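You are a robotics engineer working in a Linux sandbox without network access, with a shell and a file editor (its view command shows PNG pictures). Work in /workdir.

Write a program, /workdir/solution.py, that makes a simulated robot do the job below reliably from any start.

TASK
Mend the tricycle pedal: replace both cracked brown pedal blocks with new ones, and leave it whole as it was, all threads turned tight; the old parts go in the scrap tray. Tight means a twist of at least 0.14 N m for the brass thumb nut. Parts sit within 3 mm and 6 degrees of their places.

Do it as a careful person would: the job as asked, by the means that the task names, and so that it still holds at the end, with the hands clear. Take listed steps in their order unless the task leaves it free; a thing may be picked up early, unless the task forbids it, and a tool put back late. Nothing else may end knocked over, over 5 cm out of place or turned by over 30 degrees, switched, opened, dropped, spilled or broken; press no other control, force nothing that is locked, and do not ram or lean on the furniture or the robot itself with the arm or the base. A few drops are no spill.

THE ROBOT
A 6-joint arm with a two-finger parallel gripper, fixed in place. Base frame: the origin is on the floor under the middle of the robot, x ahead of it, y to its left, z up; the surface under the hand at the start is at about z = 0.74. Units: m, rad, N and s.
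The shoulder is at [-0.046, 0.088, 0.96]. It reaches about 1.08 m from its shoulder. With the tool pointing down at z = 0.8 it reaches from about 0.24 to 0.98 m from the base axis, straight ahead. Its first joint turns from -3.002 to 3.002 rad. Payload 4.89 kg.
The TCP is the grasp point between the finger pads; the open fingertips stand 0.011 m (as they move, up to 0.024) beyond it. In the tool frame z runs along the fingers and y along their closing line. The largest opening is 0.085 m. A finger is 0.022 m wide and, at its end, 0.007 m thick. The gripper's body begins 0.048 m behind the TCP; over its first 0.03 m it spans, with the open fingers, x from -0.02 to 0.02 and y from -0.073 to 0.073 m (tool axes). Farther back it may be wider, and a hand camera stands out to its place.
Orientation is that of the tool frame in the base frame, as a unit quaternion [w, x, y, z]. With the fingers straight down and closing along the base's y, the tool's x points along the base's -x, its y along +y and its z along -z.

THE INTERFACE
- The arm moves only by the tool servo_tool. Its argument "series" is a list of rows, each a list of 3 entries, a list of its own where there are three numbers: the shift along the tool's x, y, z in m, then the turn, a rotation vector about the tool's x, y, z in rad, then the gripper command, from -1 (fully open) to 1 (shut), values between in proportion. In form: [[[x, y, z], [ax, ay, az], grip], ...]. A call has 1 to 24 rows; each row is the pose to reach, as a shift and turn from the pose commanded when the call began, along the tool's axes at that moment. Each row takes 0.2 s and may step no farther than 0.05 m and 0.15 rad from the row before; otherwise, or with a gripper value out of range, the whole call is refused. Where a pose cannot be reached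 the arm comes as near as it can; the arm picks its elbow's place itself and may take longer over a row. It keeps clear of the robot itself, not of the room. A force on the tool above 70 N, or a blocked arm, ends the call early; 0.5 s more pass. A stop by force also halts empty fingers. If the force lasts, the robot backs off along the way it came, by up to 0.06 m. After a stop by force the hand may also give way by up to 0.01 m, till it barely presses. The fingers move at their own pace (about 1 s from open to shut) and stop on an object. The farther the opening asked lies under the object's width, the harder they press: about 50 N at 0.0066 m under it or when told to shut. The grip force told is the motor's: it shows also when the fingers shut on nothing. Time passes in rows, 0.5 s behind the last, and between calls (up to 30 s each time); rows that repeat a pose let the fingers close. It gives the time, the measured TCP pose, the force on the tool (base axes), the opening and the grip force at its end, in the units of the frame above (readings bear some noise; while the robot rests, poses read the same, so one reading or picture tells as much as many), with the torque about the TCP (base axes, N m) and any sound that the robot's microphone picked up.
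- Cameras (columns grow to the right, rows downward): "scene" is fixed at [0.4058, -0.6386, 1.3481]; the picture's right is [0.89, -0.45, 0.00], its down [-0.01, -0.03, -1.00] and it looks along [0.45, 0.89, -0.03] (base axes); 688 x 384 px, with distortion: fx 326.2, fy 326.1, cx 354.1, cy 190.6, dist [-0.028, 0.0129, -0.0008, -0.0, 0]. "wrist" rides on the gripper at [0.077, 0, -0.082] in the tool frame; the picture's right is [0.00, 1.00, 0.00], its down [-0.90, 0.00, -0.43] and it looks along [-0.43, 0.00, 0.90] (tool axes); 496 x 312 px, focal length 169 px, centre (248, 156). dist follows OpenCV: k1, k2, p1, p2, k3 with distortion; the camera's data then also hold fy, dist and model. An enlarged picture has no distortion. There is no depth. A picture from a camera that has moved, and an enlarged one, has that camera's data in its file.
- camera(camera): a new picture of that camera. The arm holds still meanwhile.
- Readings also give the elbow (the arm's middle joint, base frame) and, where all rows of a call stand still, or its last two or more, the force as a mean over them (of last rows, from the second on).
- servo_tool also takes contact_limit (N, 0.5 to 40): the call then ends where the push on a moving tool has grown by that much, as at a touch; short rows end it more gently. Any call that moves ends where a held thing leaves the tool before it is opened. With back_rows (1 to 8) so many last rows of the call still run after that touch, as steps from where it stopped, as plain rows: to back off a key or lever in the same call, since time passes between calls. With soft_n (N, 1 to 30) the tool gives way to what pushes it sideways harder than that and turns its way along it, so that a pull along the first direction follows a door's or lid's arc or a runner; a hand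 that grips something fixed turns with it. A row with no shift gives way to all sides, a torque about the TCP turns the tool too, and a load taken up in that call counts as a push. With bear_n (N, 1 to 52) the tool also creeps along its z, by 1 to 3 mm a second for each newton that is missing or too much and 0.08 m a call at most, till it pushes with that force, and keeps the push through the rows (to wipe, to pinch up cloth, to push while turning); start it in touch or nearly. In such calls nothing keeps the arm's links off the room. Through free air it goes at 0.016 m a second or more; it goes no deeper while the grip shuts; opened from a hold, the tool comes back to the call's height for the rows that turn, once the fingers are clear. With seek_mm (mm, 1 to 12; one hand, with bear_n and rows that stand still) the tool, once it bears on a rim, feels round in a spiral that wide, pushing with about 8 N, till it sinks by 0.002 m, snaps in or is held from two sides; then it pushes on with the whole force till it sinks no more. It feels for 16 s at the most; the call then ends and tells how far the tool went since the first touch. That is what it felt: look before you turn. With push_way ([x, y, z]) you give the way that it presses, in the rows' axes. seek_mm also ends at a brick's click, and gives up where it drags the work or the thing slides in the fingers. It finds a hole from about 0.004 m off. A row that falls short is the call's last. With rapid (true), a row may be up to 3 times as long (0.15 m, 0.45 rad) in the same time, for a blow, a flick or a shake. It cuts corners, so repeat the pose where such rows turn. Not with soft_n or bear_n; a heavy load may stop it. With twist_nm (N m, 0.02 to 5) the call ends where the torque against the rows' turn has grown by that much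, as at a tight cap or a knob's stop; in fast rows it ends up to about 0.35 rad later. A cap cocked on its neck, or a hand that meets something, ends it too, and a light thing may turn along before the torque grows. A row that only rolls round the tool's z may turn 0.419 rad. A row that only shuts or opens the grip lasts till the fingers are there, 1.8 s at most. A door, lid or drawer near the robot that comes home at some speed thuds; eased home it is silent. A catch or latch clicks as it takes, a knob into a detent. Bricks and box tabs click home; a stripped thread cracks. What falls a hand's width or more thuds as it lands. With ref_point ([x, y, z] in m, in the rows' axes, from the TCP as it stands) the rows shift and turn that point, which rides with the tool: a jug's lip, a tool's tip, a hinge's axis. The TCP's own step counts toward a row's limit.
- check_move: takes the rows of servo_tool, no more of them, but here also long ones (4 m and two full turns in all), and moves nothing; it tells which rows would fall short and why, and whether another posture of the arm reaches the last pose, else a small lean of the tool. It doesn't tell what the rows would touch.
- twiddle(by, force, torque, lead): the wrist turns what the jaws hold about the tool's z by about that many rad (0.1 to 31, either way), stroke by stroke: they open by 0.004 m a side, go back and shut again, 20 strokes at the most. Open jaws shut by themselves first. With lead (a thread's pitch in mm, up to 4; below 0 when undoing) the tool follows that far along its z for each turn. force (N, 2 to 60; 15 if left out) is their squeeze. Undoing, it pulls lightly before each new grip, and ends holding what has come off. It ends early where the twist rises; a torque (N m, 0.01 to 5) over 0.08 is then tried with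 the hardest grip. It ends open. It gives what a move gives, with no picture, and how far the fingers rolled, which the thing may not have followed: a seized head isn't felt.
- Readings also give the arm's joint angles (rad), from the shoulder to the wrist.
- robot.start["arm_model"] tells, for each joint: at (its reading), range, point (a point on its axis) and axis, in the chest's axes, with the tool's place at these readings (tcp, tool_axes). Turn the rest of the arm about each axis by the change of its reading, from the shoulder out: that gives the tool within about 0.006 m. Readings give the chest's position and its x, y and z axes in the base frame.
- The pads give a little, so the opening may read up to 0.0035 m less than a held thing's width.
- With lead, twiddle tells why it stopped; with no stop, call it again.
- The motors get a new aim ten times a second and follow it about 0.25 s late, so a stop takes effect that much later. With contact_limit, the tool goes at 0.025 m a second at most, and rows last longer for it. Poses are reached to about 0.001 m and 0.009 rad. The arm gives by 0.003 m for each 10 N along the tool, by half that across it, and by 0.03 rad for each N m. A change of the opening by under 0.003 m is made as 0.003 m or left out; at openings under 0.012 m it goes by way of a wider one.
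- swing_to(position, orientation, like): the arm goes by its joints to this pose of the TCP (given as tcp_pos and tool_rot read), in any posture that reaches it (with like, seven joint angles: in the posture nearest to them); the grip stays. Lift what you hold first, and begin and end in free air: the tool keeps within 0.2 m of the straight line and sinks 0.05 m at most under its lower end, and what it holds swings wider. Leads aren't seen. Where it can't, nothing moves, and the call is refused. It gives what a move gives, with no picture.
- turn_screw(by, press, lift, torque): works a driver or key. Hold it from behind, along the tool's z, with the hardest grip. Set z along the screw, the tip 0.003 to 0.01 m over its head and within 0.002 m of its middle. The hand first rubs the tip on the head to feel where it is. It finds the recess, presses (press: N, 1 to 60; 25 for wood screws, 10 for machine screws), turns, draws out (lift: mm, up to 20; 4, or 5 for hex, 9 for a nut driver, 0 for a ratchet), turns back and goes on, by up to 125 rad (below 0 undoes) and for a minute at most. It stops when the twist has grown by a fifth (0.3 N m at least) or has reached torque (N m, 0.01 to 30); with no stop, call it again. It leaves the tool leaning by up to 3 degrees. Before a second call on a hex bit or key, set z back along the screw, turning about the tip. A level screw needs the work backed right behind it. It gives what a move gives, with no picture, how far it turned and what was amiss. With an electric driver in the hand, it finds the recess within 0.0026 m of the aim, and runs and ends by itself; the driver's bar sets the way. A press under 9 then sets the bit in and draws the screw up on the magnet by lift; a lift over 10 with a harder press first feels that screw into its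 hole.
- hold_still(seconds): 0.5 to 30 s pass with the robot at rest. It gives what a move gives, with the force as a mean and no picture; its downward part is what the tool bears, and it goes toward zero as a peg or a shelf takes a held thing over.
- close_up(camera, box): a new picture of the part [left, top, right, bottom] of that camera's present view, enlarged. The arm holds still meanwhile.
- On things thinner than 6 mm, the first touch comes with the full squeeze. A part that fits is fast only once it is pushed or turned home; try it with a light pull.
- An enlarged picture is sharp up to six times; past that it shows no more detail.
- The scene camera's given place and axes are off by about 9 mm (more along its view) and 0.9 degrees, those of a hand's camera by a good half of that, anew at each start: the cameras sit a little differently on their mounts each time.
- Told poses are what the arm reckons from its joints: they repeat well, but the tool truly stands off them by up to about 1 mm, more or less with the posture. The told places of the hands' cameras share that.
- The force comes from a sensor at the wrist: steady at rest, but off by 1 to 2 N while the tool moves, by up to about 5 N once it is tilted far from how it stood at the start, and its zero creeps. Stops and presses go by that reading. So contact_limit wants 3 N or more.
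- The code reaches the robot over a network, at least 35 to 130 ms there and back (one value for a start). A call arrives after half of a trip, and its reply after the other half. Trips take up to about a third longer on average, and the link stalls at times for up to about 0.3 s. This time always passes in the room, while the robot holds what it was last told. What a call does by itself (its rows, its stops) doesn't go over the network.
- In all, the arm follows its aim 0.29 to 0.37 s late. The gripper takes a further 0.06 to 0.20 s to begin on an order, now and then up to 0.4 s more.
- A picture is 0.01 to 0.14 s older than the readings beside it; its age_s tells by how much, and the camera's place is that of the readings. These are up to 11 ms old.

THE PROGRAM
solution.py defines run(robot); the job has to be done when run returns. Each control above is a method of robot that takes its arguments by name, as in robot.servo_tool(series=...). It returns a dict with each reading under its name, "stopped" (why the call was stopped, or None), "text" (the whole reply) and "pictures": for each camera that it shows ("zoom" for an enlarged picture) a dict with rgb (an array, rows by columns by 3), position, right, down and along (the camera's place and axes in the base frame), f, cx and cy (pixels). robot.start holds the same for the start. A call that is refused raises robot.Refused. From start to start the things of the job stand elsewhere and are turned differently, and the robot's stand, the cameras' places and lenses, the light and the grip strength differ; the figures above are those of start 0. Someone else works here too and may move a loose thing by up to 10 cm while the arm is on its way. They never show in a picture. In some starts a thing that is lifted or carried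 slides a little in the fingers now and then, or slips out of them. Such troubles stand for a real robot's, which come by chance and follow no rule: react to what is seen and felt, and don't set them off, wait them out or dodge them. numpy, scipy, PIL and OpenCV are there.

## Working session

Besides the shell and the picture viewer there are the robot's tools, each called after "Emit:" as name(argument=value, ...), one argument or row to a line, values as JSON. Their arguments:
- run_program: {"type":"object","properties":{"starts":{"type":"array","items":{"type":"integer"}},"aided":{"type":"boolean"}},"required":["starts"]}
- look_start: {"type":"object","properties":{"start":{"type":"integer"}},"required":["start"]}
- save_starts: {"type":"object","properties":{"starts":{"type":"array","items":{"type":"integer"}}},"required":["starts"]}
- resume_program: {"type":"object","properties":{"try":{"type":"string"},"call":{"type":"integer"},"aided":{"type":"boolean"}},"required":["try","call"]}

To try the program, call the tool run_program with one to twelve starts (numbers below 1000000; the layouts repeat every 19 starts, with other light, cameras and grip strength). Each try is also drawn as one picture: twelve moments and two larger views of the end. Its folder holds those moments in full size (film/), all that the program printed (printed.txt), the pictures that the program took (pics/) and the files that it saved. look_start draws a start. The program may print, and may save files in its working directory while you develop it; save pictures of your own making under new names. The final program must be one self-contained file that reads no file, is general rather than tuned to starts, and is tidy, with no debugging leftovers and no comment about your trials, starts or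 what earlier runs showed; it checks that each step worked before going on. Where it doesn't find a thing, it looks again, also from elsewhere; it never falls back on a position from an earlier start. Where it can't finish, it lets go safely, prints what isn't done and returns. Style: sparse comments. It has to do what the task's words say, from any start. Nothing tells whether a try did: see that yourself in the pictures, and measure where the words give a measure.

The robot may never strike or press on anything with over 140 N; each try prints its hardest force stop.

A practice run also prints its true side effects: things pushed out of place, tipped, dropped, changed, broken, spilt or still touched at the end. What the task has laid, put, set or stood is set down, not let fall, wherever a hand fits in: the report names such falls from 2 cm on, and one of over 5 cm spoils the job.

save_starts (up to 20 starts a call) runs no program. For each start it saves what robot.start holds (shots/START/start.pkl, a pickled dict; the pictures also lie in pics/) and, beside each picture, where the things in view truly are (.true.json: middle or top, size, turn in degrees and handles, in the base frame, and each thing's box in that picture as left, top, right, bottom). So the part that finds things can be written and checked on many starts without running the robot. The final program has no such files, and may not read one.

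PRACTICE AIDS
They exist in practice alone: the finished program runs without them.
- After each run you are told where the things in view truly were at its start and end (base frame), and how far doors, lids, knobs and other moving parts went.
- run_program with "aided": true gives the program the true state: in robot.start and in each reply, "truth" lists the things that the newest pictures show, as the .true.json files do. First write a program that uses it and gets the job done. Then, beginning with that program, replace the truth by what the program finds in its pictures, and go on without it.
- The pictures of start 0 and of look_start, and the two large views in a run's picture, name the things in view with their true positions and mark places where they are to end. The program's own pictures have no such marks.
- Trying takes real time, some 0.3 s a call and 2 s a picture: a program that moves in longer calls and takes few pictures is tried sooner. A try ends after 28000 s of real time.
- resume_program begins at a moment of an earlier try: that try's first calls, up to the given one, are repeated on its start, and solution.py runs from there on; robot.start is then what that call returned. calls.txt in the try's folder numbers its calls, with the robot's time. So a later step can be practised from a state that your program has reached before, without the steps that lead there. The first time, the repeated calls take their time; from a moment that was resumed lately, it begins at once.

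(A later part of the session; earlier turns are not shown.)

Emit:
run_program(
  starts=[4],
  aided=true,
)

```text
start 4: the program ran to its end; ended at 6 s after 11 calls; force stops 0; side effects: none; picture: runs/003_start4/film.png
truly, at the start (base frame, m): new white pedal block middle [0.69, 0.582, 0.781], turned 125.0 degrees; new white pedal block middle [0.639, 0.477, 0.781], turned -11.0 degrees; red end plate middle [0.615, 0.35, 0.858], turned -90.0 degrees; nylon spindle bush middle [0.615, 0.35, 0.863], turned -90.0 degrees; brass thumb nut middle [0.615, 0.382, 0.865], turned -90.0 degrees; brass thumb nut middle [0.615, 0.318, 0.865], turned -90.0 degrees; black dust cap middle [0.615, 0.35, 0.88], turned -90.0 degrees; cracked brown pedal block middle [0.615, 0.382, 0.82], turned -90.0 degrees; cracked brown pedal block middle [0.615, 0.318, 0.82], turned -90.0 degrees; scrap tray top [0.69, 0.145, 0.753], turned -90.0 degrees; pedal stand middle [0.615, 0.35, 0.815], turned -90.0 degrees; scrap tray middle [0.69, 0.145, 0.763], turned -90.0 degrees; pedal board middle [0.68, 0.35, 0.749], turned -90.0 degrees
truly, at the end (base frame, m): new white pedal block middle [0.69, 0.582, 0.781], turned 125.0 degrees; new white pedal block middle [0.639, 0.477, 0.781], turned -11.0 degrees; red end plate middle [0.615, 0.35, 0.858], turned -90.0 degrees; nylon spindle bush middle [0.615, 0.35, 0.863], turned -90.0 degrees; brass thumb nut middle [0.615, 0.382, 0.865], turned -90.0 degrees; brass thumb nut middle [0.615, 0.318, 0.865], turned -90.0 degrees; black dust cap middle [0.615, 0.35, 0.88], turned -90.0 degrees; cracked brown pedal block middle [0.615, 0.382, 0.82], turned -90.0 degrees; cracked brown pedal block middle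 [0.615, 0.318, 0.82], turned -90.0 degrees; scrap tray top [0.69, 0.145, 0.753], turned -90.0 degrees; pedal stand middle [0.615, 0.35, 0.815], turned -90.0 degrees; pedal board middle [0.68, 0.35, 0.749], turned -90.0 degrees; scrap tray middle [0.69, 0.145, 0.763], turned -90.0 degrees; pedal leaflet middle [0.948, 0.423, 0.873], turned -89.0 degrees
], 'yaw': -90.0, 'tilt': 0, 'foot_top_z': [0.788, 0.852]}, {'name': 'cracked brown pedal block', 'centre': [0.615, 0.318, 0.82], 'size': [0.022, 0.022, 0.064], 'yaw': -90.0, 'tilt': 0, 'foot_top_z': [0.788, 0.852]}, {'name': 'scrap tray', 'top': [0.69, 0.145, 0.753], 'size': [0.124, 0.104], 'yaw': -90.0}, {'name': 'pedal stand', 'centre': [0.615, 0.35, 0.815], 'size': [0.12, 0.08, 0.132], 'yaw': -90.0, 'tilt': 0, 'foot_top_z': [0.749, 0.881]}, {'name': 'scrap tray', 'centre': [0.69, 0.145, 0.763], 'size': [0.13, 0.11, 0.028], 'yaw': -90.0, 'tilt': 0, 'foot_top_z': [0.749, 0.777]}, {'name': 'pedal board', 'centre': [0.68, 0.35, 0.749], 'size': [0.6, 0.3, 0.019], 'yaw': -90.0, 'tilt': 0, 'foot_top_z': [0.74, 0.759]}]
time_s: 1.5
tcp_pos: [0.6651, 0.3506, 1.0194]
tool_rot: [0.173, 0.0, 0.985, -0.002]
wrist_force: [-1.0, -0.9, -0.7]
ft_torque: [0.11, -0.18, 0.02]
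grip_width: 0.0851
grip_force: 0.1
joint angles: [0.379, 0.372, 0.0, 1.566, 2.26, 1.702, 0.356]
elbow: [0.2009, 0.0639, 1.3561]
chest position: [0.0, -0.0001, 0.9602]
chest axes: [[1.0, 0.0001, 0.0], [-0.0001, 1.0, 0.0], [0.0, 0.0, 1.0]]
time_s: 3.1
tcp_pos: [0.7149, 0.3503, 0.9996]
tool_rot: [0.0, 0.0, 1.0, 0.001]
wrist_force: [-0.1, 0.0, -0.2]
ft_torque: [-0.02, -0.01, -0.01]
grip_width: 0.0851
grip_force: 0.2
joint angles: [0.309, 0.611, 0.0, 1.129, 1.742, 1.569, 0.309]
elbow: [0.29, 0.081, 1.3082]
chest position: [0.0001, -0.0001, 0.9602]
chest axes: [[1.0, -0.0001, 0.0], [0.0001, 1.0, 0.0], [0.0, 0.0, 1.0]]
time_s: 4.5
tcp_pos: [0.6348, 0.3502, 0.9302]
tool_rot: [0.001, 0.0, 1.0, 0.001]
wrist_force: [0.2, 0.0, 0.1]
ft_torque: [0.01, 0.04, -0.01]
grip_width: 0.0851
grip_force: 0.0
joint angles: [0.346, 0.496, 0.0, 1.501, 2.0, 1.569, 0.346]
elbow: [0.2481, 0.0749, 1.334]
chest position: [0.0, -0.0001, 0.9602]
chest axes: [[1.0, 0.0, 0.0], [0.0, 1.0, 0.0], [0.0, 0.0, 1.0]]
time_s: 5.9
tcp_pos: [0.5453, 0.3497, 0.9102]
tool_rot: [0.001, 0.0, 1.0, 0.001]
wrist_force: [0.5, 0.0, -0.1]
ft_torque: [0.0, 0.07, -0.02]
grip_width: 0.0851
grip_force: 0.0
joint angles: [0.398, 0.358, 0.0, 1.766, 2.128, 1.569, 0.396]
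elbow: [0.194, 0.0641, 1.3582]
chest position: [0.0, -0.0001, 0.9602]
chest axes: [[1.0, 0.0001, 0.0], [-0.0001, 1.0, 0.0], [0.0, 0.0, 1.0]]
{'position': array([0.4682, 0.3493, 0.9922]), 'right': array([-0.002,  1.   ,  0.002]), 'down': array([9.020e-01, 9.000e-04, 4.318e-01]), 'along': array([ 0.4318,  0.0027, -0.902 ]), 'f': 377.1, 'cx': 248.0, 'cy': 124.8, 'age_s': 0.125, 'rgb': (312, 496, 3)}
```

```bash
cd /workdir; ls -R runs/003_start4; cat runs/003_start4/calls.txt; cat > dev/mont.py <<'E'
import sys, cv2, numpy as np
def mont(paths,out,w=2,scale=1.0,label=True):
    ims=[cv2.imread(p) for p in paths]
    ims=[cv2.resize(i,None,fx=scale,fy=scale,interpolation=cv2.INTER_CUBIC) for i in ims]
    H=max(i.shape[0] for i in ims); W=max(i.shape[1] for i in ims)
    L=[]
    for i,p in zip(ims,paths):
        c=np.zeros((H,W,3),np.uint8); c[:i.shape[0],:i.shape[1]]=i
        if label: cv2.putText(c,p.split('/')[-1][:-4],(3,14),0,0.45,(0,255,255),1)
        L.append(c)
    while len(L)%w: L.append(np.zeros_like(L[0]))
    cv2.imwrite(out,np.vstack([np.hstack(L[i:i+w]) for i in range(0,len(L),w)]))
if __name__=='__main__':
    mont(sys.argv[4:],sys.argv[1],int(sys.argv[2]),float(sys.argv[3]))
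E
python3 dev/mont.py dev/m.png 2 1.5 $(ls runs/003_start4/pics/*.png | tail -7)
```

```text
runs/003_start4:
calls.txt
film
film.png
pics
printed.txt
solution.py

runs/003_start4/film:
00_0s.png
01_0s.png
02_0s.png
03_6s.png
04_6s.png
05_6s.png
06_6s.png
07_6s.png
08_6s.png
09_6s.png
10_6s.png
11_6s.png

runs/003_start4/pics:
000_scene.json
000_scene.png
000_wrist.json
000_wrist.png
001_zoom.json
001_zoom.png
003_wrist.json
003_wrist.png
005_wrist.json
005_wrist.png
007_wrist.json
007_wrist.png
008_zoom.json
008_zoom.png
011_wrist.json
011_wrist.png
012_zoom.json
012_zoom.png
1 0.0 s close_up
2 1.5 s swing_to
3 1.6 s camera
4 3.1 s swing_to
5 3.1 s camera
6 4.5 s swing_to
7 4.5 s camera
8 4.5 s close_up
9 5.9 s swing_to
10 6.0 s camera
11 6.0 s close_up
```

View /workdir/dev/m.png

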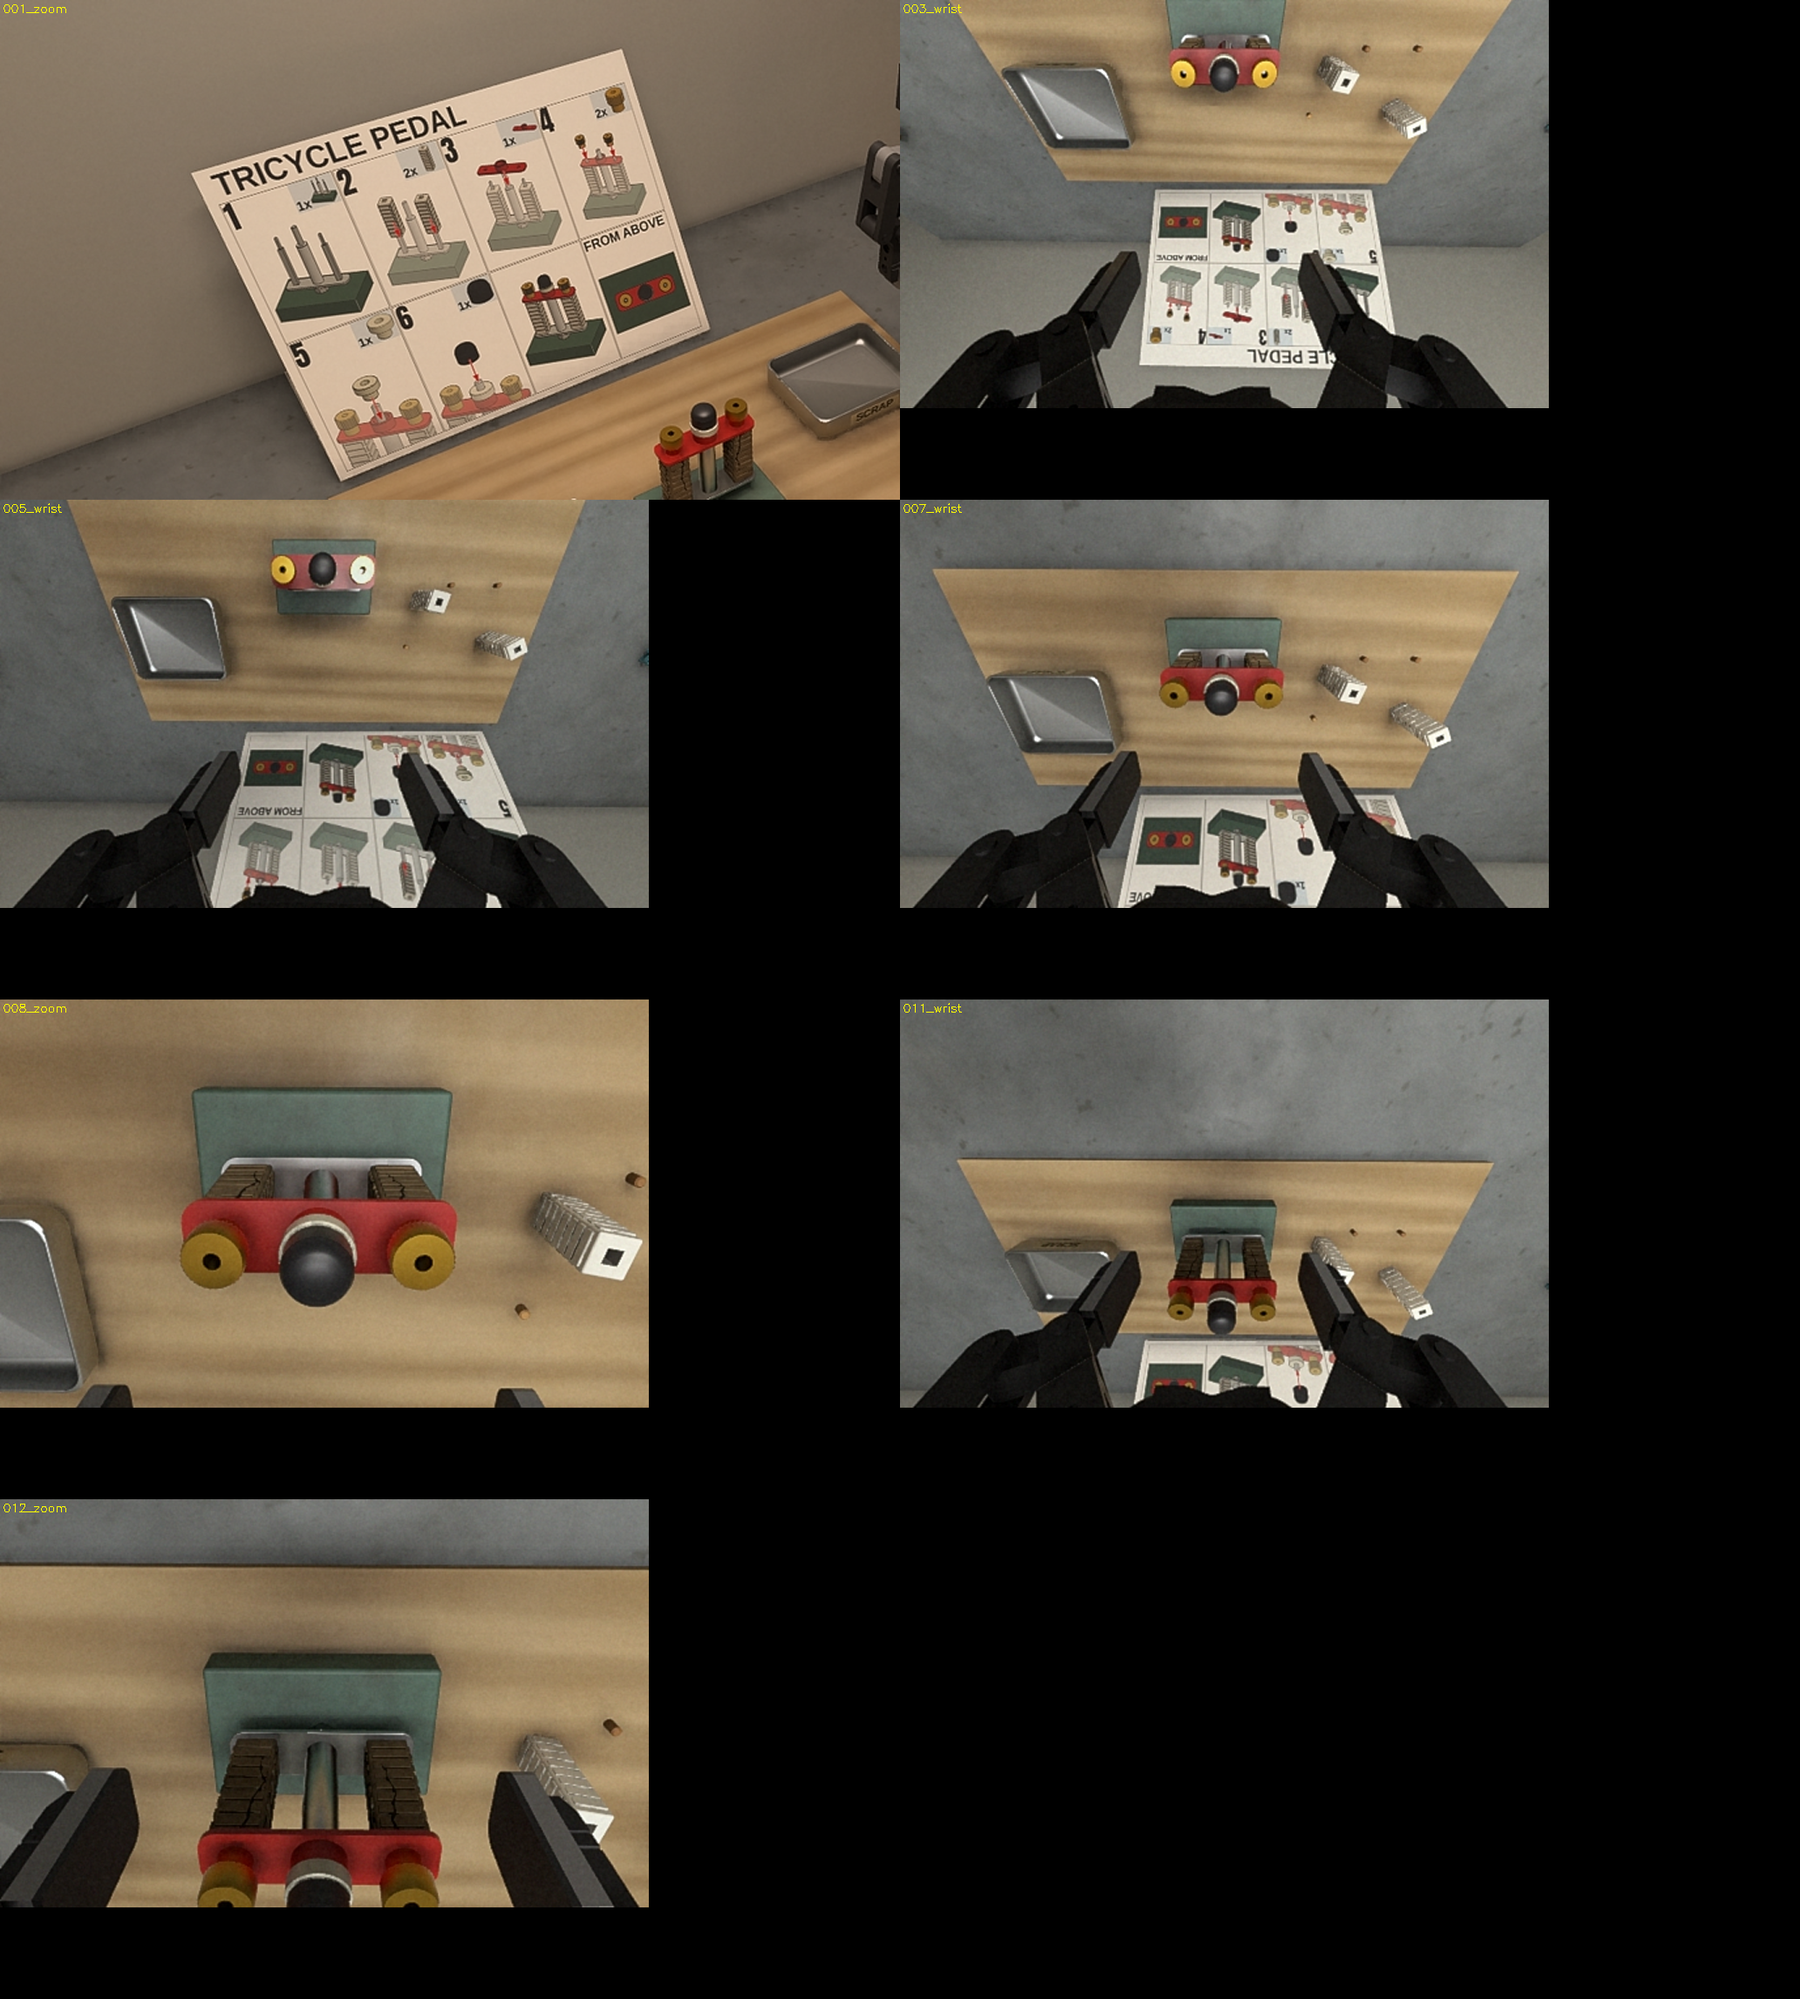

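```bash
cd /workdir; cat > solution.py <<'E'
import numpy as np, cv2, pickle
from scipy.spatial.transform import Rotation as Rot

def quat(R):
    x,y,z,w=Rot.from_matrix(R).as_quat(); return [w,x,y,z]
def down(yaw):
    c,s=np.cos(yaw),np.sin(yaw)
    return np.array([[-c,-s,0],[-s,c,0],[0,0,-1.]])
def run(robot):
    things=robot.start['truth']
    cap=[t for t in things if t['name']=='black dust cap'][0]
    c=np.array(cap['centre']); yaw=np.radians(cap['yaw'])
    u=np.array([np.cos(yaw),np.sin(yaw),0]); v=np.array([-u[1],u[0],0])
    head=yaw+np.pi/2
    def go(p,R):
        r=robot.swing_to(position=[float(a) for a in p],orientation=[float(a) for a in quat(R)])
        print(r['tcp_pos'],r['joint angles'],r['stopped'])
    def zoom(P,half):
        w=robot.camera(camera='wrist')['pictures']['wrist']
        d=P-w['position']; z=d@w['along']
        x=w['cx']+w['f']*(d@w['right'])/z; y=w['cy']+w['f']*(d@w['down'])/z
        h=half*w['f']/z
        box=[int(x-1.6*h),int(y-h),int(x+1.6*h),int(y+h)]
        print(box)
        r=robot.close_up(camera='wrist',box=box)
        print({k:(x if k!='rgb' else x.shape) for k,x in r['pictures']['zoom'].items()})
    R=down(head)
    Rt=R@Rot.from_rotvec([0,-0.7,0]).as_matrix()
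    go(c+v*0.2-u*0.07+[0,0,0.08],Rt)
    robot.camera(camera='wrist')
    robot.close_up(camera='wrist',box=[100,20,400,200])
    go(c-v*0.1+[0,0,0.1],Rt)
    Rt=R@Rot.from_rotvec([0,-1.0,0]).as_matrix()
    go(c-v*0.1+[0,0,-0.03],Rt)
    zoom(c+[0,0,-0.02],0.04)
    zoom(c+[0,0,-0.08],0.04)
E
```

```text
(no output)
```

Emit:
run_program(
  starts=[4],
  aided=true,
)

```text
start 4: the program ran to its end; ended at 6 s after 9 calls; force stops 0; side effects: none; picture: runs/004_start4/film.png
truly, at the start (base frame, m): new white pedal block middle [0.69, 0.582, 0.781], turned 125.0 degrees; new white pedal block middle [0.639, 0.477, 0.781], turned -11.0 degrees; red end plate middle [0.615, 0.35, 0.858], turned -90.0 degrees; nylon spindle bush middle [0.615, 0.35, 0.863], turned -90.0 degrees; brass thumb nut middle [0.615, 0.382, 0.865], turned -90.0 degrees; brass thumb nut middle [0.615, 0.318, 0.865], turned -90.0 degrees; black dust cap middle [0.615, 0.35, 0.88], turned -90.0 degrees; cracked brown pedal block middle [0.615, 0.382, 0.82], turned -90.0 degrees; cracked brown pedal block middle [0.615, 0.318, 0.82], turned -90.0 degrees; scrap tray top [0.69, 0.145, 0.753], turned -90.0 degrees; pedal stand middle [0.615, 0.35, 0.815], turned -90.0 degrees; scrap tray middle [0.69, 0.145, 0.763], turned -90.0 degrees; pedal board middle [0.68, 0.35, 0.749], turned -90.0 degrees
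truly, at the end (base frame, m): new white pedal block middle [0.69, 0.582, 0.781], turned 125.0 degrees; new white pedal block middle [0.639, 0.477, 0.781], turned -11.0 degrees; red end plate middle [0.615, 0.35, 0.858], turned -90.0 degrees; nylon spindle bush middle [0.615, 0.35, 0.863], turned -90.0 degrees; brass thumb nut middle [0.615, 0.382, 0.865], turned -90.0 degrees; brass thumb nut middle [0.615, 0.318, 0.865], turned -90.0 degrees; black dust cap middle [0.615, 0.35, 0.88], turned -90.0 degrees; cracked brown pedal block middle [0.615, 0.382, 0.82], turned -90.0 degrees; cracked brown pedal block middle [0.615, 0.318, 0.82], turned -90.0 degrees; scrap tray top [0.69, 0.145, 0.753], turned -90.0 degrees; pedal stand middle [0.615, 0.35, 0.815], turned -90.0 degrees; pedal board middle [0.68, 0.35, 0.749], turned -90.0 degrees; scrap tray middle [0.69, 0.145, 0.763], turned -90.0 degrees; pedal leaflet middle [0.948, 0.423, 0.873], turned -89.0 degrees
[0.8152, 0.4198, 0.9601] [0.428, 0.761, 0.0, 1.295, 2.712, 1.841, 0.337] None
[0.5145, 0.3499, 0.9797] [0.569, 0.18, 0.0, 2.159, 2.964, 1.927, 0.454] None
[0.515, 0.3506, 0.8499] [0.632, 0.693, 0.0, 2.253, 3.843, 2.091, 0.379] None
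[195, 169, 300, 235]
{'position': array([0.4052, 0.35  , 0.8296]), 'right': array([-1.e-04,  1.e+00, -2.e-04]), 'down': array([1.243e-01, 2.000e-04, 9.923e-01]), 'along': array([ 9.923e-01,  1.000e-04, -1.243e-01]), 'f': 799.3, 'cx': 250.4, 'cy': -61.3, 'age_s': 0.132, 'rgb': (312, 496, 3)}
[196, 121, 299, 185]
{'position': array([0.4052, 0.35  , 0.8296]), 'right': array([-1.e-04,  1.e+00, -5.e-04]), 'down': array([1.238e-01, 5.000e-04, 9.924e-01]), 'along': array([ 0.9923,  0.    , -0.1238]), 'f': 814.8, 'cx': 250.4, 'cy': 170.4, 'age_s': 0.121, 'rgb': (312, 496, 3)}
```

```bash
cd /workdir; ls runs/004_start4/pics/; python3 dev/mont.py dev/m.png 2 1.6 $(ls runs/004_start4/pics/*.png | tail -6)
```

```text
000_scene.json
000_scene.png
000_wrist.json
000_wrist.png
002_wrist.json
002_wrist.png
003_zoom.json
003_zoom.png
007_wrist.json
007_wrist.png
008_zoom.json
008_zoom.png
009_wrist.json
009_wrist.png
010_zoom.json
010_zoom.png
```

View /workdir/dev/m.png

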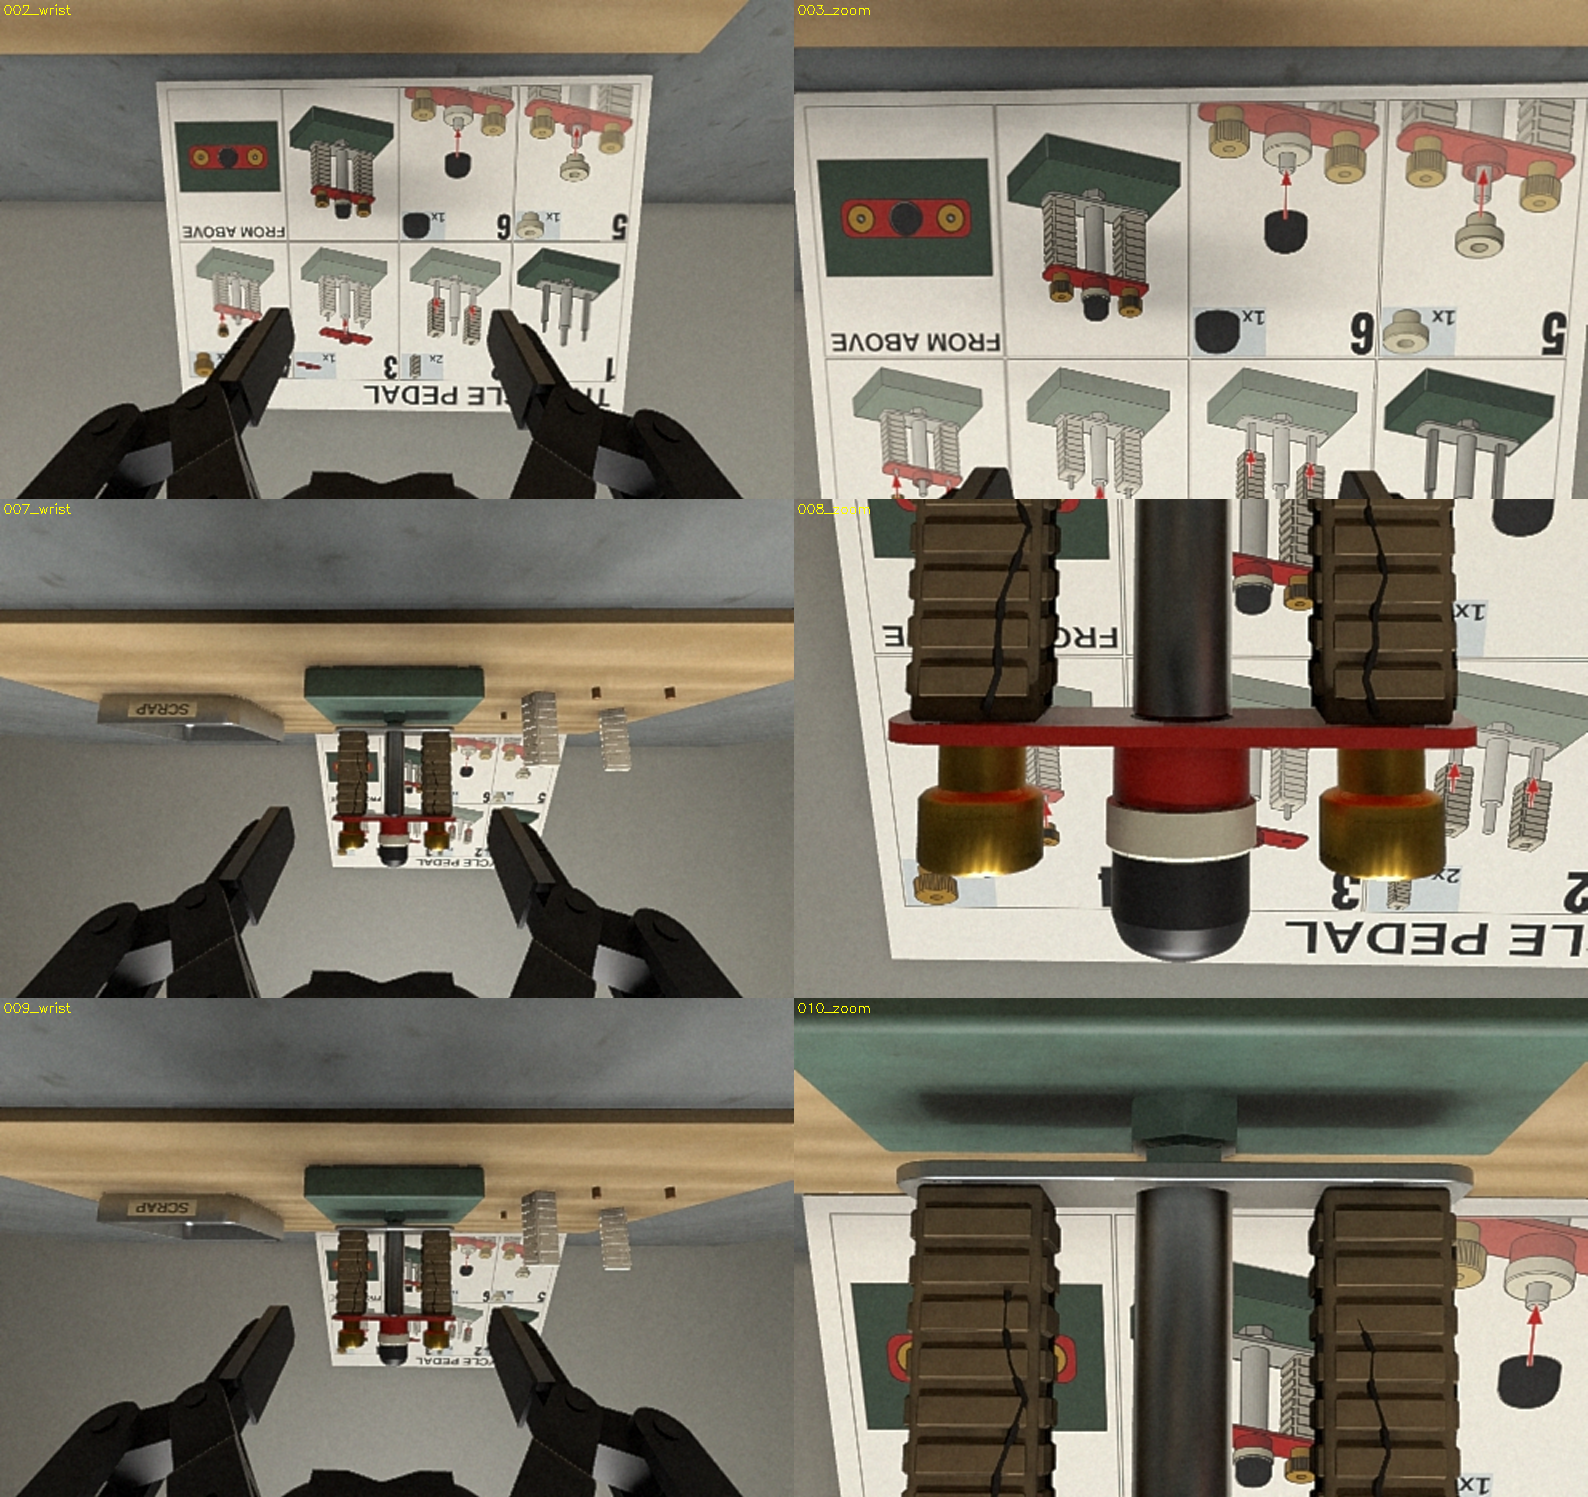

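```bash
cd /workdir; cat > dev/base0.py <<'E'
import numpy as np, cv2, pickle
from scipy.spatial.transform import Rotation as Rot
np.set_printoptions(precision=4,suppress=True,linewidth=160)
Z=np.array([0,0,1.])
def quat(R):
    x,y,z,w=Rot.from_matrix(R).as_quat(); return [float(w),float(x),float(y),float(z)]
def down(yaw):
    c,s=np.cos(yaw),np.sin(yaw)
    return np.array([[-c,-s,0],[-s,c,0],[0,0,-1.]])
class Arm:
    def __init__(s,robot):
        s.robot=robot; s.take(robot.start); s.g=1-2*min(s.width,0.085)/0.085 if s.last['grip_force']<5 else 1
    def take(s,r,tag=None):
        s.last=r
        if 'tcp_pos' in r:
            s.pos=np.array(r['tcp_pos']); w,x,y,z=r['tool_rot']; s.R=Rot.from_quat([x,y,z,w]).as_matrix()
            s.F=np.array(r['wrist_force']); s.T=np.array(r['ft_torque']); s.width=r['grip_width']
        if tag:
            extra=[l for l in r['text'].split('\n') if not l.startswith(('time_s','tcp_pos','tool_rot','wrist_force','ft_torque','grip_','joint angles','elbow','chest'))]
            print(tag,'t',r['time_s'],s.pos,'F',s.F,'T',s.T,'w',s.width,r['grip_force'],'j6',r['joint angles'][6],r['stopped'],extra,list(r.get('pictures',{})))
        return r
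    def swing(s,p,R,tag=None):
        return s.take(s.robot.swing_to(position=[float(a) for a in p],orientation=quat(R)),tag)
    def move(s,p,R=None,step=0.03,hold=0,tag=None,**kw):
        d=s.R.T@(np.array(p)-s.pos); rv=np.zeros(3) if R is None else Rot.from_matrix(s.R.T@R).as_rotvec()
        n=int(min(24-hold,max(1,np.ceil(np.linalg.norm(d)/step),np.ceil(np.linalg.norm(rv)/0.12))))
        rows=[[list(map(float,d*k/n)),list(map(float,rv*k/n)),float(s.g)] for k in list(range(1,n+1))+[n]*hold]
        return s.take(s.robot.servo_tool(series=rows,**kw),tag)
    def shift(s,d,**kw): return s.move(s.pos+np.array(d),**kw)
    def grip(s,w,tag=None,n=1):
        s.g=float(np.clip(1-2*w/0.085,-1,1))
        return s.take(s.robot.servo_tool(series=[[[0,0,0],[0,0,0],s.g]]*n),tag)
    def goto(s,p,R,tag=None):
        s.move(p,R); return s.move(p,R,tag=tag)
    def still(s,t=0.5,tag=None): return s.take(s.robot.hold_still(seconds=t),tag)
    def zoom(s,P,k=4):
        c=s.pos+s.R@[0.077,0,-0.082]; d=s.R.T@(np.array(P)-c)
        z=d@[-0.431,0,0.902]; x=248+169.2*d[1]/z; y=156+169.2*(d@[-0.902,0,-0.431])/z
        w,h=248/k,156/k
        x=np.clip(x,w,496-w); y=np.clip(y,h,312-h)
        r=s.robot.close_up(camera='wrist',box=[int(x-w),int(y-h),int(x+w),int(y+h)])
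        s.truth=r.get('truth'); return r['pictures']['zoom']
    def show(s,*names):
        r=s.robot.camera(camera='wrist')
        for t in r['truth']:
            if any(n in t['name'] for n in names): print('   ',t['name'],t.get('centre'),t.get('yaw'),t.get('tilt'))
        return r['truth']
E
cat > dev/e1.py <<'E'
def run(robot):
    a=Arm(robot)
    c=np.array([0.615,0.35,0.]); yaw=np.radians(-90)
    u=np.array([np.cos(yaw),np.sin(yaw),0]); v=np.array([-u[1],u[0],0])
    R=down(yaw)
    P=lambda x,y,z:c+u*x+v*y+Z*z
    a.swing(P(0.0,0.12,0.95),R,'swing')
    a.grip(0.02,'g20')
    a.goto(P(0,0.12,0.79),R,'over')
    a.move(P(0,0.12,0.76),step=0.002,contact_limit=4,tag='touch')
    a.still(tag='still')
    a.shift([0,0,0.01],tag='up')
    a.goto(P(0,0.12,0.95),R,'up')
    a.grip(0.04,'g40')
    a.goto(P(0,0,0.95),R,'over cap')
    a.goto(P(0,0,0.875+0.024),R,'at cap')
    a.zoom(P(0,0,0.875))
    a.grip(0.018,'grip cap')
    a.still(tag='still')
    for i in range(6):
        a.shift([0,0,0.002],tag='pull')
    a.shift([0,0,0.03],tag='pull')
    a.zoom(a.pos-Z*0.03)
    a.show('cap','bush')
E
cat dev/base0.py dev/e1.py > solution.py
```

```text
(no output)
```

Emit:
run_program(
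  starts=[4],
  aided=true,
)

```text
start 4: the program ran to its end; ended at 30 s after 26 calls; force stops 0; side effects: pedal cap is still touched; picture: runs/005_start4/film.png
truly, at the start (base frame, m): new white pedal block middle [0.69, 0.582, 0.781], turned 125.0 degrees; new white pedal block middle [0.639, 0.477, 0.781], turned -11.0 degrees; red end plate middle [0.615, 0.35, 0.858], turned -90.0 degrees; nylon spindle bush middle [0.615, 0.35, 0.863], turned -90.0 degrees; brass thumb nut middle [0.615, 0.382, 0.865], turned -90.0 degrees; brass thumb nut middle [0.615, 0.318, 0.865], turned -90.0 degrees; black dust cap middle [0.615, 0.35, 0.88], turned -90.0 degrees; cracked brown pedal block middle [0.615, 0.382, 0.82], turned -90.0 degrees; cracked brown pedal block middle [0.615, 0.318, 0.82], turned -90.0 degrees; scrap tray top [0.69, 0.145, 0.753], turned -90.0 degrees; pedal stand middle [0.615, 0.35, 0.815], turned -90.0 degrees; scrap tray middle [0.69, 0.145, 0.763], turned -90.0 degrees; pedal board middle [0.68, 0.35, 0.749], turned -90.0 degrees
truly, at the end (base frame, m): new white pedal block middle [0.69, 0.582, 0.781], turned 125.0 degrees; new white pedal block middle [0.639, 0.477, 0.781], turned -11.0 degrees; red end plate middle [0.615, 0.35, 0.858], turned -90.0 degrees; nylon spindle bush middle [0.615, 0.35, 0.863], turned -90.0 degrees; brass thumb nut middle [0.615, 0.382, 0.865], turned -90.0 degrees; brass thumb nut middle [0.615, 0.318, 0.865], turned -90.0 degrees; black dust cap middle [0.615, 0.35, 0.922], turned -90.0 degrees; cracked brown pedal block middle [0.615, 0.382, 0.82], turned -90.0 degrees; cracked brown pedal block middle [0.615, 0.318, 0.82], turned -90.0 degrees; scrap tray top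 [0.69, 0.145, 0.753], turned -90.0 degrees; pedal stand middle [0.615, 0.35, 0.815], turned -90.0 degrees; pedal board middle [0.68, 0.35, 0.749], turned -90.0 degrees; scrap tray middle [0.69, 0.145, 0.763], turned -90.0 degrees; pedal leaflet middle [0.948, 0.423, 0.873], turned -89.0 degrees
-0.2 -0.3] T [ 0.01 -0.03 -0.03] w 0.0204 0.2 j6 1.873 None ["joints allow a turn about the tool's z of: [1.047, -4.887]"] []
up t 14.9 [0.7348 0.3498 0.9498] F [ 0.2  0.  -0.3] T [-0.02  0.04 -0.02] w 0.0204 0.0 j6 1.869 None ["joints allow a turn about the tool's z of: [1.047, -4.887]"] []
g40 t 16.2 [0.7348 0.3498 0.9498] F [ 0.2  0.  -0.3] T [-0.02  0.04 -0.03] w 0.0403 0.1 j6 1.869 None ['mean force: [0.23, -0.09, -0.36]', "joints allow a turn about the tool's z of: [1.047, -4.887]"] []
over cap t 18.7 [0.6156 0.3503 0.9505] F [-0.1 -0.5 -0.5] T [ 0.07  0.   -0.02] w 0.0403 0.0 j6 1.929 None ["joints allow a turn about the tool's z of: [1.047, -4.887]"] []
at cap t 20.7 [0.6152 0.3498 0.8997] F [-0.5 -0.2  0.1] T [ 0.01 -0.06 -0.01] w 0.0403 0.1 j6 1.927 None ["joints allow a turn about the tool's z of: [1.047, -4.887]"] []
grip cap t 22.7 [0.6147 0.3497 0.8997] F [-0.7 -0.4  0.2] T [ 0.03 -0.07 -0.01] w 0.0221 20.1 j6 1.927 None ['mean force: [-0.82, -0.26, 0.26]', "joints allow a turn about the tool's z of: [1.047, -4.887]"] []
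still t 23.8 [0.6147 0.3497 0.8997] F [-0.5 -0.4  0.3] T [ 0.03 -0.05 -0.02] w 0.0221 19.9 j6 1.927 None ['mean force: [-0.54, -0.25, 0.19]'] []
pull t 24.7 [0.6147 0.3497 0.8998] F [-0.5 -0.3 -2.1] T [ 0.03 -0.1  -0.01] w 0.0221 20.7 j6 1.927 None ["joints allow a turn about the tool's z of: [1.047, -4.887]"] []
pull t 25.6 [0.6149 0.3499 0.9031] F [ 0.   0.  -0.2] T [-0.02  0.   -0.02] w 0.0221 20.6 j6 1.927 None ["joints allow a turn about the tool's z of: [1.047, -4.887]", 'heard: pop'] []
pull t 26.5 [0.6148 0.35   0.9053] F [ 0.   0.  -0.4] T [-0.03  0.01 -0.02] w 0.0221 20.2 j6 1.927 None ["joints allow a turn about the tool's z of: [1.047, -4.887]"] []
pull t 27.4 [0.6148 0.3499 0.9074] F [ 0.  -0.2 -0.8] T [ 0.01  0.01 -0.03] w 0.0221 20.6 j6 1.927 None ["joints allow a turn about the tool's z of: [1.047, -4.887]"] []
pull t 28.3 [0.6148 0.3499 0.9093] F [ 0.  -0.2 -0.7] T [ 0.01  0.   -0.03] w 0.0221 20.2 j6 1.927 None ["joints allow a turn about the tool's z of: [1.047, -4.887]"] []
pull t 29.2 [0.615  0.3499 0.9113] F [ 0.1  0.1 -0.6] T [-0.03  0.02 -0.02] w 0.0221 20.5 j6 1.927 None ["joints allow a turn about the tool's z of: [1.047, -4.887]"] []
pull t 30.4 [0.6151 0.3501 0.9411] F [-0.4 -0.3 -0.5] T [ 0.02 -0.06 -0.04] w 0.0221 20.4 j6 1.927 None ["joints allow a turn about the tool's z of: [1.047, -4.887]"] []
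    nylon spindle bush [0.615, 0.35, 0.863] -90.0 0
    black dust cap [0.615, 0.35, 0.922] -90.0 0
```

```bash
cd /workdir; head -7 runs/005_start4/printed.txt | cut -c1-260; ls runs/005_start4/pics; python3 dev/mont.py dev/m.png 3 1.0 $(ls runs/005_start4/pics/*.png | tail -3); tail -5 runs/005_start4/calls.txt
```

```text
swing t 2.8 [0.7351 0.3503 0.9497] F [ 0.  -0.4  0.1] T [ 0.03  0.   -0.02] w 0.0851 0.1 j6 1.868 None [] []
g20 t 4.5 [0.7351 0.3503 0.9499] F [-0.3 -0.3  0.2] T [ 0.01 -0.05 -0.02] w 0.0204 0.1 j6 1.871 None ['mean force: [-0.32, -0.25, 0.21]', "joints allow a turn about the tool's z of: [1.047, -4.887]"] []
over t 7.3 [0.7348 0.3499 0.7899] F [0.2 0.  0.1] T [-0.01  0.03  0.  ] w 0.0204 0.0 j6 1.873 None ["joints allow a turn about the tool's z of: [1.047, -4.887]"] []
touch t 10.1 [0.735  0.3497 0.7728] F [0.4 0.2 0.8] T [-0.02  0.01  0.  ] w 0.0204 0.0 j6 1.873 stopped in row 11: the force on the tool changed by as much as was asked; the commanded pose now lies on the row's line, as far along as the tool got ["joints allow
still t 11.2 [0.735  0.3497 0.7728] F [0.4 0.  0.4] T [0.   0.06 0.  ] w 0.0204 0.0 j6 1.873 None ['mean force: [0.27, 0.12, 0.57]'] []
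up t 12.1 [0.7349 0.3498 0.7827] F [-0.3 -0.2 -0.3] T [ 0.01 -0.03 -0.03] w 0.0204 0.2 j6 1.873 None ["joints allow a turn about the tool's z of: [1.047, -4.887]"] []
up t 14.9 [0.7348 0.3498 0.9498] F [ 0.2  0.  -0.3] T [-0.02  0.04 -0.02] w 0.0204 0.0 j6 1.869 None ["joints allow a turn about the tool's z of: [1.047, -4.887]"] []
000_scene.json
000_scene.png
000_wrist.json
000_wrist.png
018_zoom.json
018_zoom.png
030_zoom.json
030_zoom.png
031_wrist.json
031_wrist.png
22 28.3 s servo_tool
23 29.2 s servo_tool
24 30.4 s servo_tool
25 30.4 s close_up
26 30.5 s camera
```

View /workdir/dev/m.png

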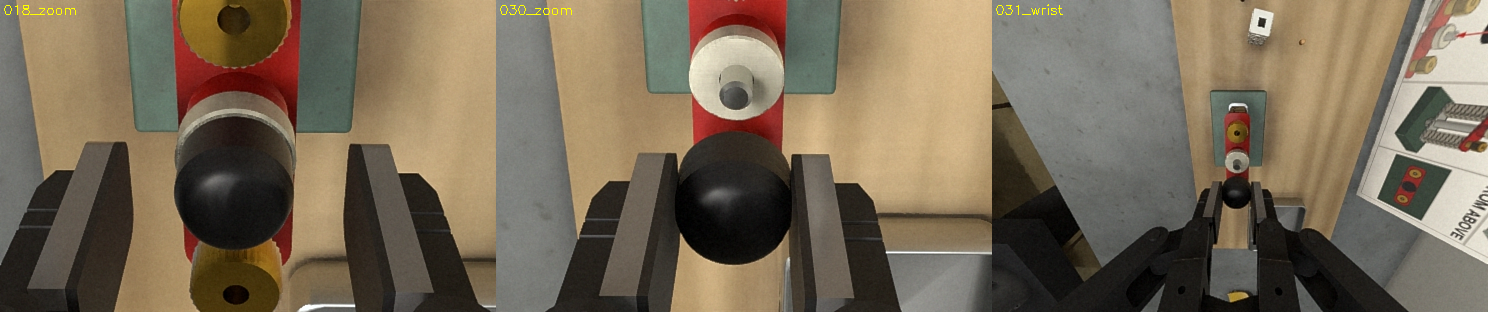

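```bash
cd /workdir; sed -i "s/'elbow','chest'))\]/'elbow','chest','joints allow','mean force'))]/; s/r\['stopped'\],extra,list(r.get('pictures',{})))/(r['stopped'] or '')[:200],extra)/" dev/base0.py
cat > dev/hd.py <<'E'
c=np.array([0.615,0.35,0.]); yaw=np.radians(-90)
u=np.array([np.cos(yaw),np.sin(yaw),0]); v=np.array([-u[1],u[0],0])
R=down(yaw); TIP=0.0238
P=lambda x,y,z:c+u*x+v*y+Z*z
def park(a,x,y,below,w=0.034):
    a.goto(P(x,y,0.95),R)
    a.goto(P(x,y,0.749+TIP+below+0.006),R)
    a.shift([0,0,-0.012],step=0.001,contact_limit=3,tag='touch')
    a.grip(w); a.goto(P(x,y,0.95),R)
E
cat > dev/e2.py <<'E'
def run(robot):
    a=Arm(robot); a.g=1-2*0.018/0.085
    park(a,-0.04,0.1,0.004)
    a.goto(P(0,0,0.95),R)
    a.goto(P(0,0,0.8655+TIP),R,'at bush')
    a.grip(0.02,'grip bush')
    for i in range(4): a.shift([0,0,0.002],tag='pull')
    a.shift([0,0,0.035],step=0.005,tag='pull')
    a.zoom(a.pos-Z*0.035)
    park(a,0.01,0.1,0.0105,0.036)
    for k,x in enumerate([-0.032,0.032]):
        a.grip(0.03)
        a.goto(P(x,0,0.95),R)
        a.goto(P(x,0,0.8665+TIP),R,'at nut')
        a.take(robot.twiddle(by=-31,lead=-1.0,torque=0.5),'twiddle')
        a.zoom(a.pos-Z*0.03)
        break
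    a.show('cap','bush','nut')
E
cat dev/base0.py dev/hd.py dev/e2.py > solution.py
```

```text
(no output)
```

Emit:
resume_program(
  try="runs/005_start4",
  call=24,
  aided=true,
)

```text
start 4: the program ran to its end; ended at 153 s after 35 calls; force stops 0; side effects: pedal stand is still touched; picture: runs/006_start4/film.png
truly, at the start (base frame, m): new white pedal block middle [0.69, 0.582, 0.781], turned 125.0 degrees; new white pedal block middle [0.639, 0.477, 0.781], turned -11.0 degrees; red end plate middle [0.615, 0.35, 0.858], turned -90.0 degrees; nylon spindle bush middle [0.615, 0.35, 0.863], turned -90.0 degrees; brass thumb nut middle [0.615, 0.382, 0.865], turned -90.0 degrees; brass thumb nut middle [0.615, 0.318, 0.865], turned -90.0 degrees; black dust cap middle [0.615, 0.35, 0.88], turned -90.0 degrees; cracked brown pedal block middle [0.615, 0.382, 0.82], turned -90.0 degrees; cracked brown pedal block middle [0.615, 0.318, 0.82], turned -90.0 degrees; scrap tray top [0.69, 0.145, 0.753], turned -90.0 degrees; pedal stand middle [0.615, 0.35, 0.815], turned -90.0 degrees; scrap tray middle [0.69, 0.145, 0.763], turned -90.0 degrees; pedal board middle [0.68, 0.35, 0.749], turned -90.0 degrees
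truly, at the end (base frame, m): new white pedal block middle [0.69, 0.582, 0.781], turned 125.0 degrees; new white pedal block middle [0.639, 0.477, 0.781], turned -11.0 degrees; red end plate middle [0.616, 0.35, 0.858], turned -90.0 degrees; nylon spindle bush middle [0.715, 0.339, 0.757], turned -90.0 degrees; brass thumb nut middle [0.615, 0.383, 0.866], turned -2.0 degrees; brass thumb nut middle [0.615, 0.319, 0.865], turned -90.0 degrees; black dust cap middle [0.715, 0.39, 0.757], turned -90.0 degrees; cracked brown pedal block middle [0.615, 0.383, 0.82], turned -90.0 degrees; cracked brown pedal block middle [0.616, 0.319, 0.82], turned -90.0 degrees; scrap tray top [0.69, 0.145, 0.753], turned -90.0 degrees; pedal stand middle [0.615, 0.351, 0.815], turned -90.0 degrees; pedal board middle [0.68, 0.35, 0.749], turned -90.0 degrees; scrap tray middle [0.69, 0.145, 0.763], turned -90.0 degrees; pedal leaflet middle [0.948, 0.423, 0.873], turned -89.0 degrees
touch t 38.4 [0.7153 0.3903 0.7762] F [0.  0.2 0.6] T [-0.01 -0.03  0.  ] w 0.0221 20.7 j6 1.93 stopped in row 11: the force on the tool changed by as much as was asked; the commanded pose now lies on the row's line, as far along as the tool got ["stopped in row 11: the force on the tool changed by as much as was asked; the commanded pose now lies on the row's line, as far along as the tool got"]
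at bush t 47.2 [0.6152 0.3501 0.8893] F [-0.3 -0.1  0.3] T [-0.02 -0.04  0.  ] w 0.0339 0.1 j6 1.927  []
grip bush t 49.2 [0.6152 0.3501 0.8893] F [-0.2 -0.3  0.8] T [ 0.01 -0.02 -0.02] w 0.0227 19.3 j6 1.927  []
pull t 50.1 [0.6151 0.3503 0.8913] F [-0.1 -0.3 -0.1] T [ 0.    0.   -0.01] w 0.0227 19.3 j6 1.927  []
pull t 51.0 [0.6152 0.3501 0.8932] F [ 0.1 -0.4 -0.1] T [ 0.03  0.03 -0.02] w 0.0227 19.8 j6 1.927  []
pull t 51.9 [0.6153 0.3502 0.8954] F [-0.3 -0.2 -0.2] T [ 0.   -0.02 -0.02] w 0.0227 19.8 j6 1.927  []
pull t 52.8 [0.6152 0.3501 0.8976] F [ 0.1 -0.3 -0.5] T [ 0.02  0.01 -0.03] w 0.0227 19.9 j6 1.927  []
pull t 55.1 [0.6151 0.3502 0.932 ] F [-0.2  0.1 -0.6] T [-0.02 -0.02 -0.03] w 0.0227 19.5 j6 1.927  []
touch t 63.0 [0.7148 0.3395 0.7831] F [-0.4  0.1  0.4] T [-0.01 -0.08 -0.01] w 0.0227 19.9 j6 1.866 stopped in row 10: the force on the tool changed by as much as was asked; the commanded pose now lies on the row's line, as far along as the tool got ["stopped in row 10: the force on the tool changed by as much as was asked; the commanded pose now lies on the row's line, as far along as the tool got"]
at nut t 72.9 [0.6154 0.382  0.8898] F [ 0.1 -0.3  0.3] T [0.03 0.01 0.01] w 0.0305 0.0 j6 1.97  []
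twiddle t 153.0 [0.6184 0.3528 0.8973] F [-1.7 -2.5 -1.7] T [ 0.05  0.05 -0.02] w 0.0081 51.5 j6 0.152 the grip shut on nothing ['fingers rolled: -7.714', 'strokes: 5', 'stopped: the grip shut on nothing']
    nylon spindle bush [0.715, 0.339, 0.757] -90.0 0
    brass thumb nut [0.615, 0.383, 0.866] -2.0 0
    brass thumb nut [0.615, 0.319, 0.865] -90.0 0
    black dust cap [0.715, 0.39, 0.757] -90.0 0
```

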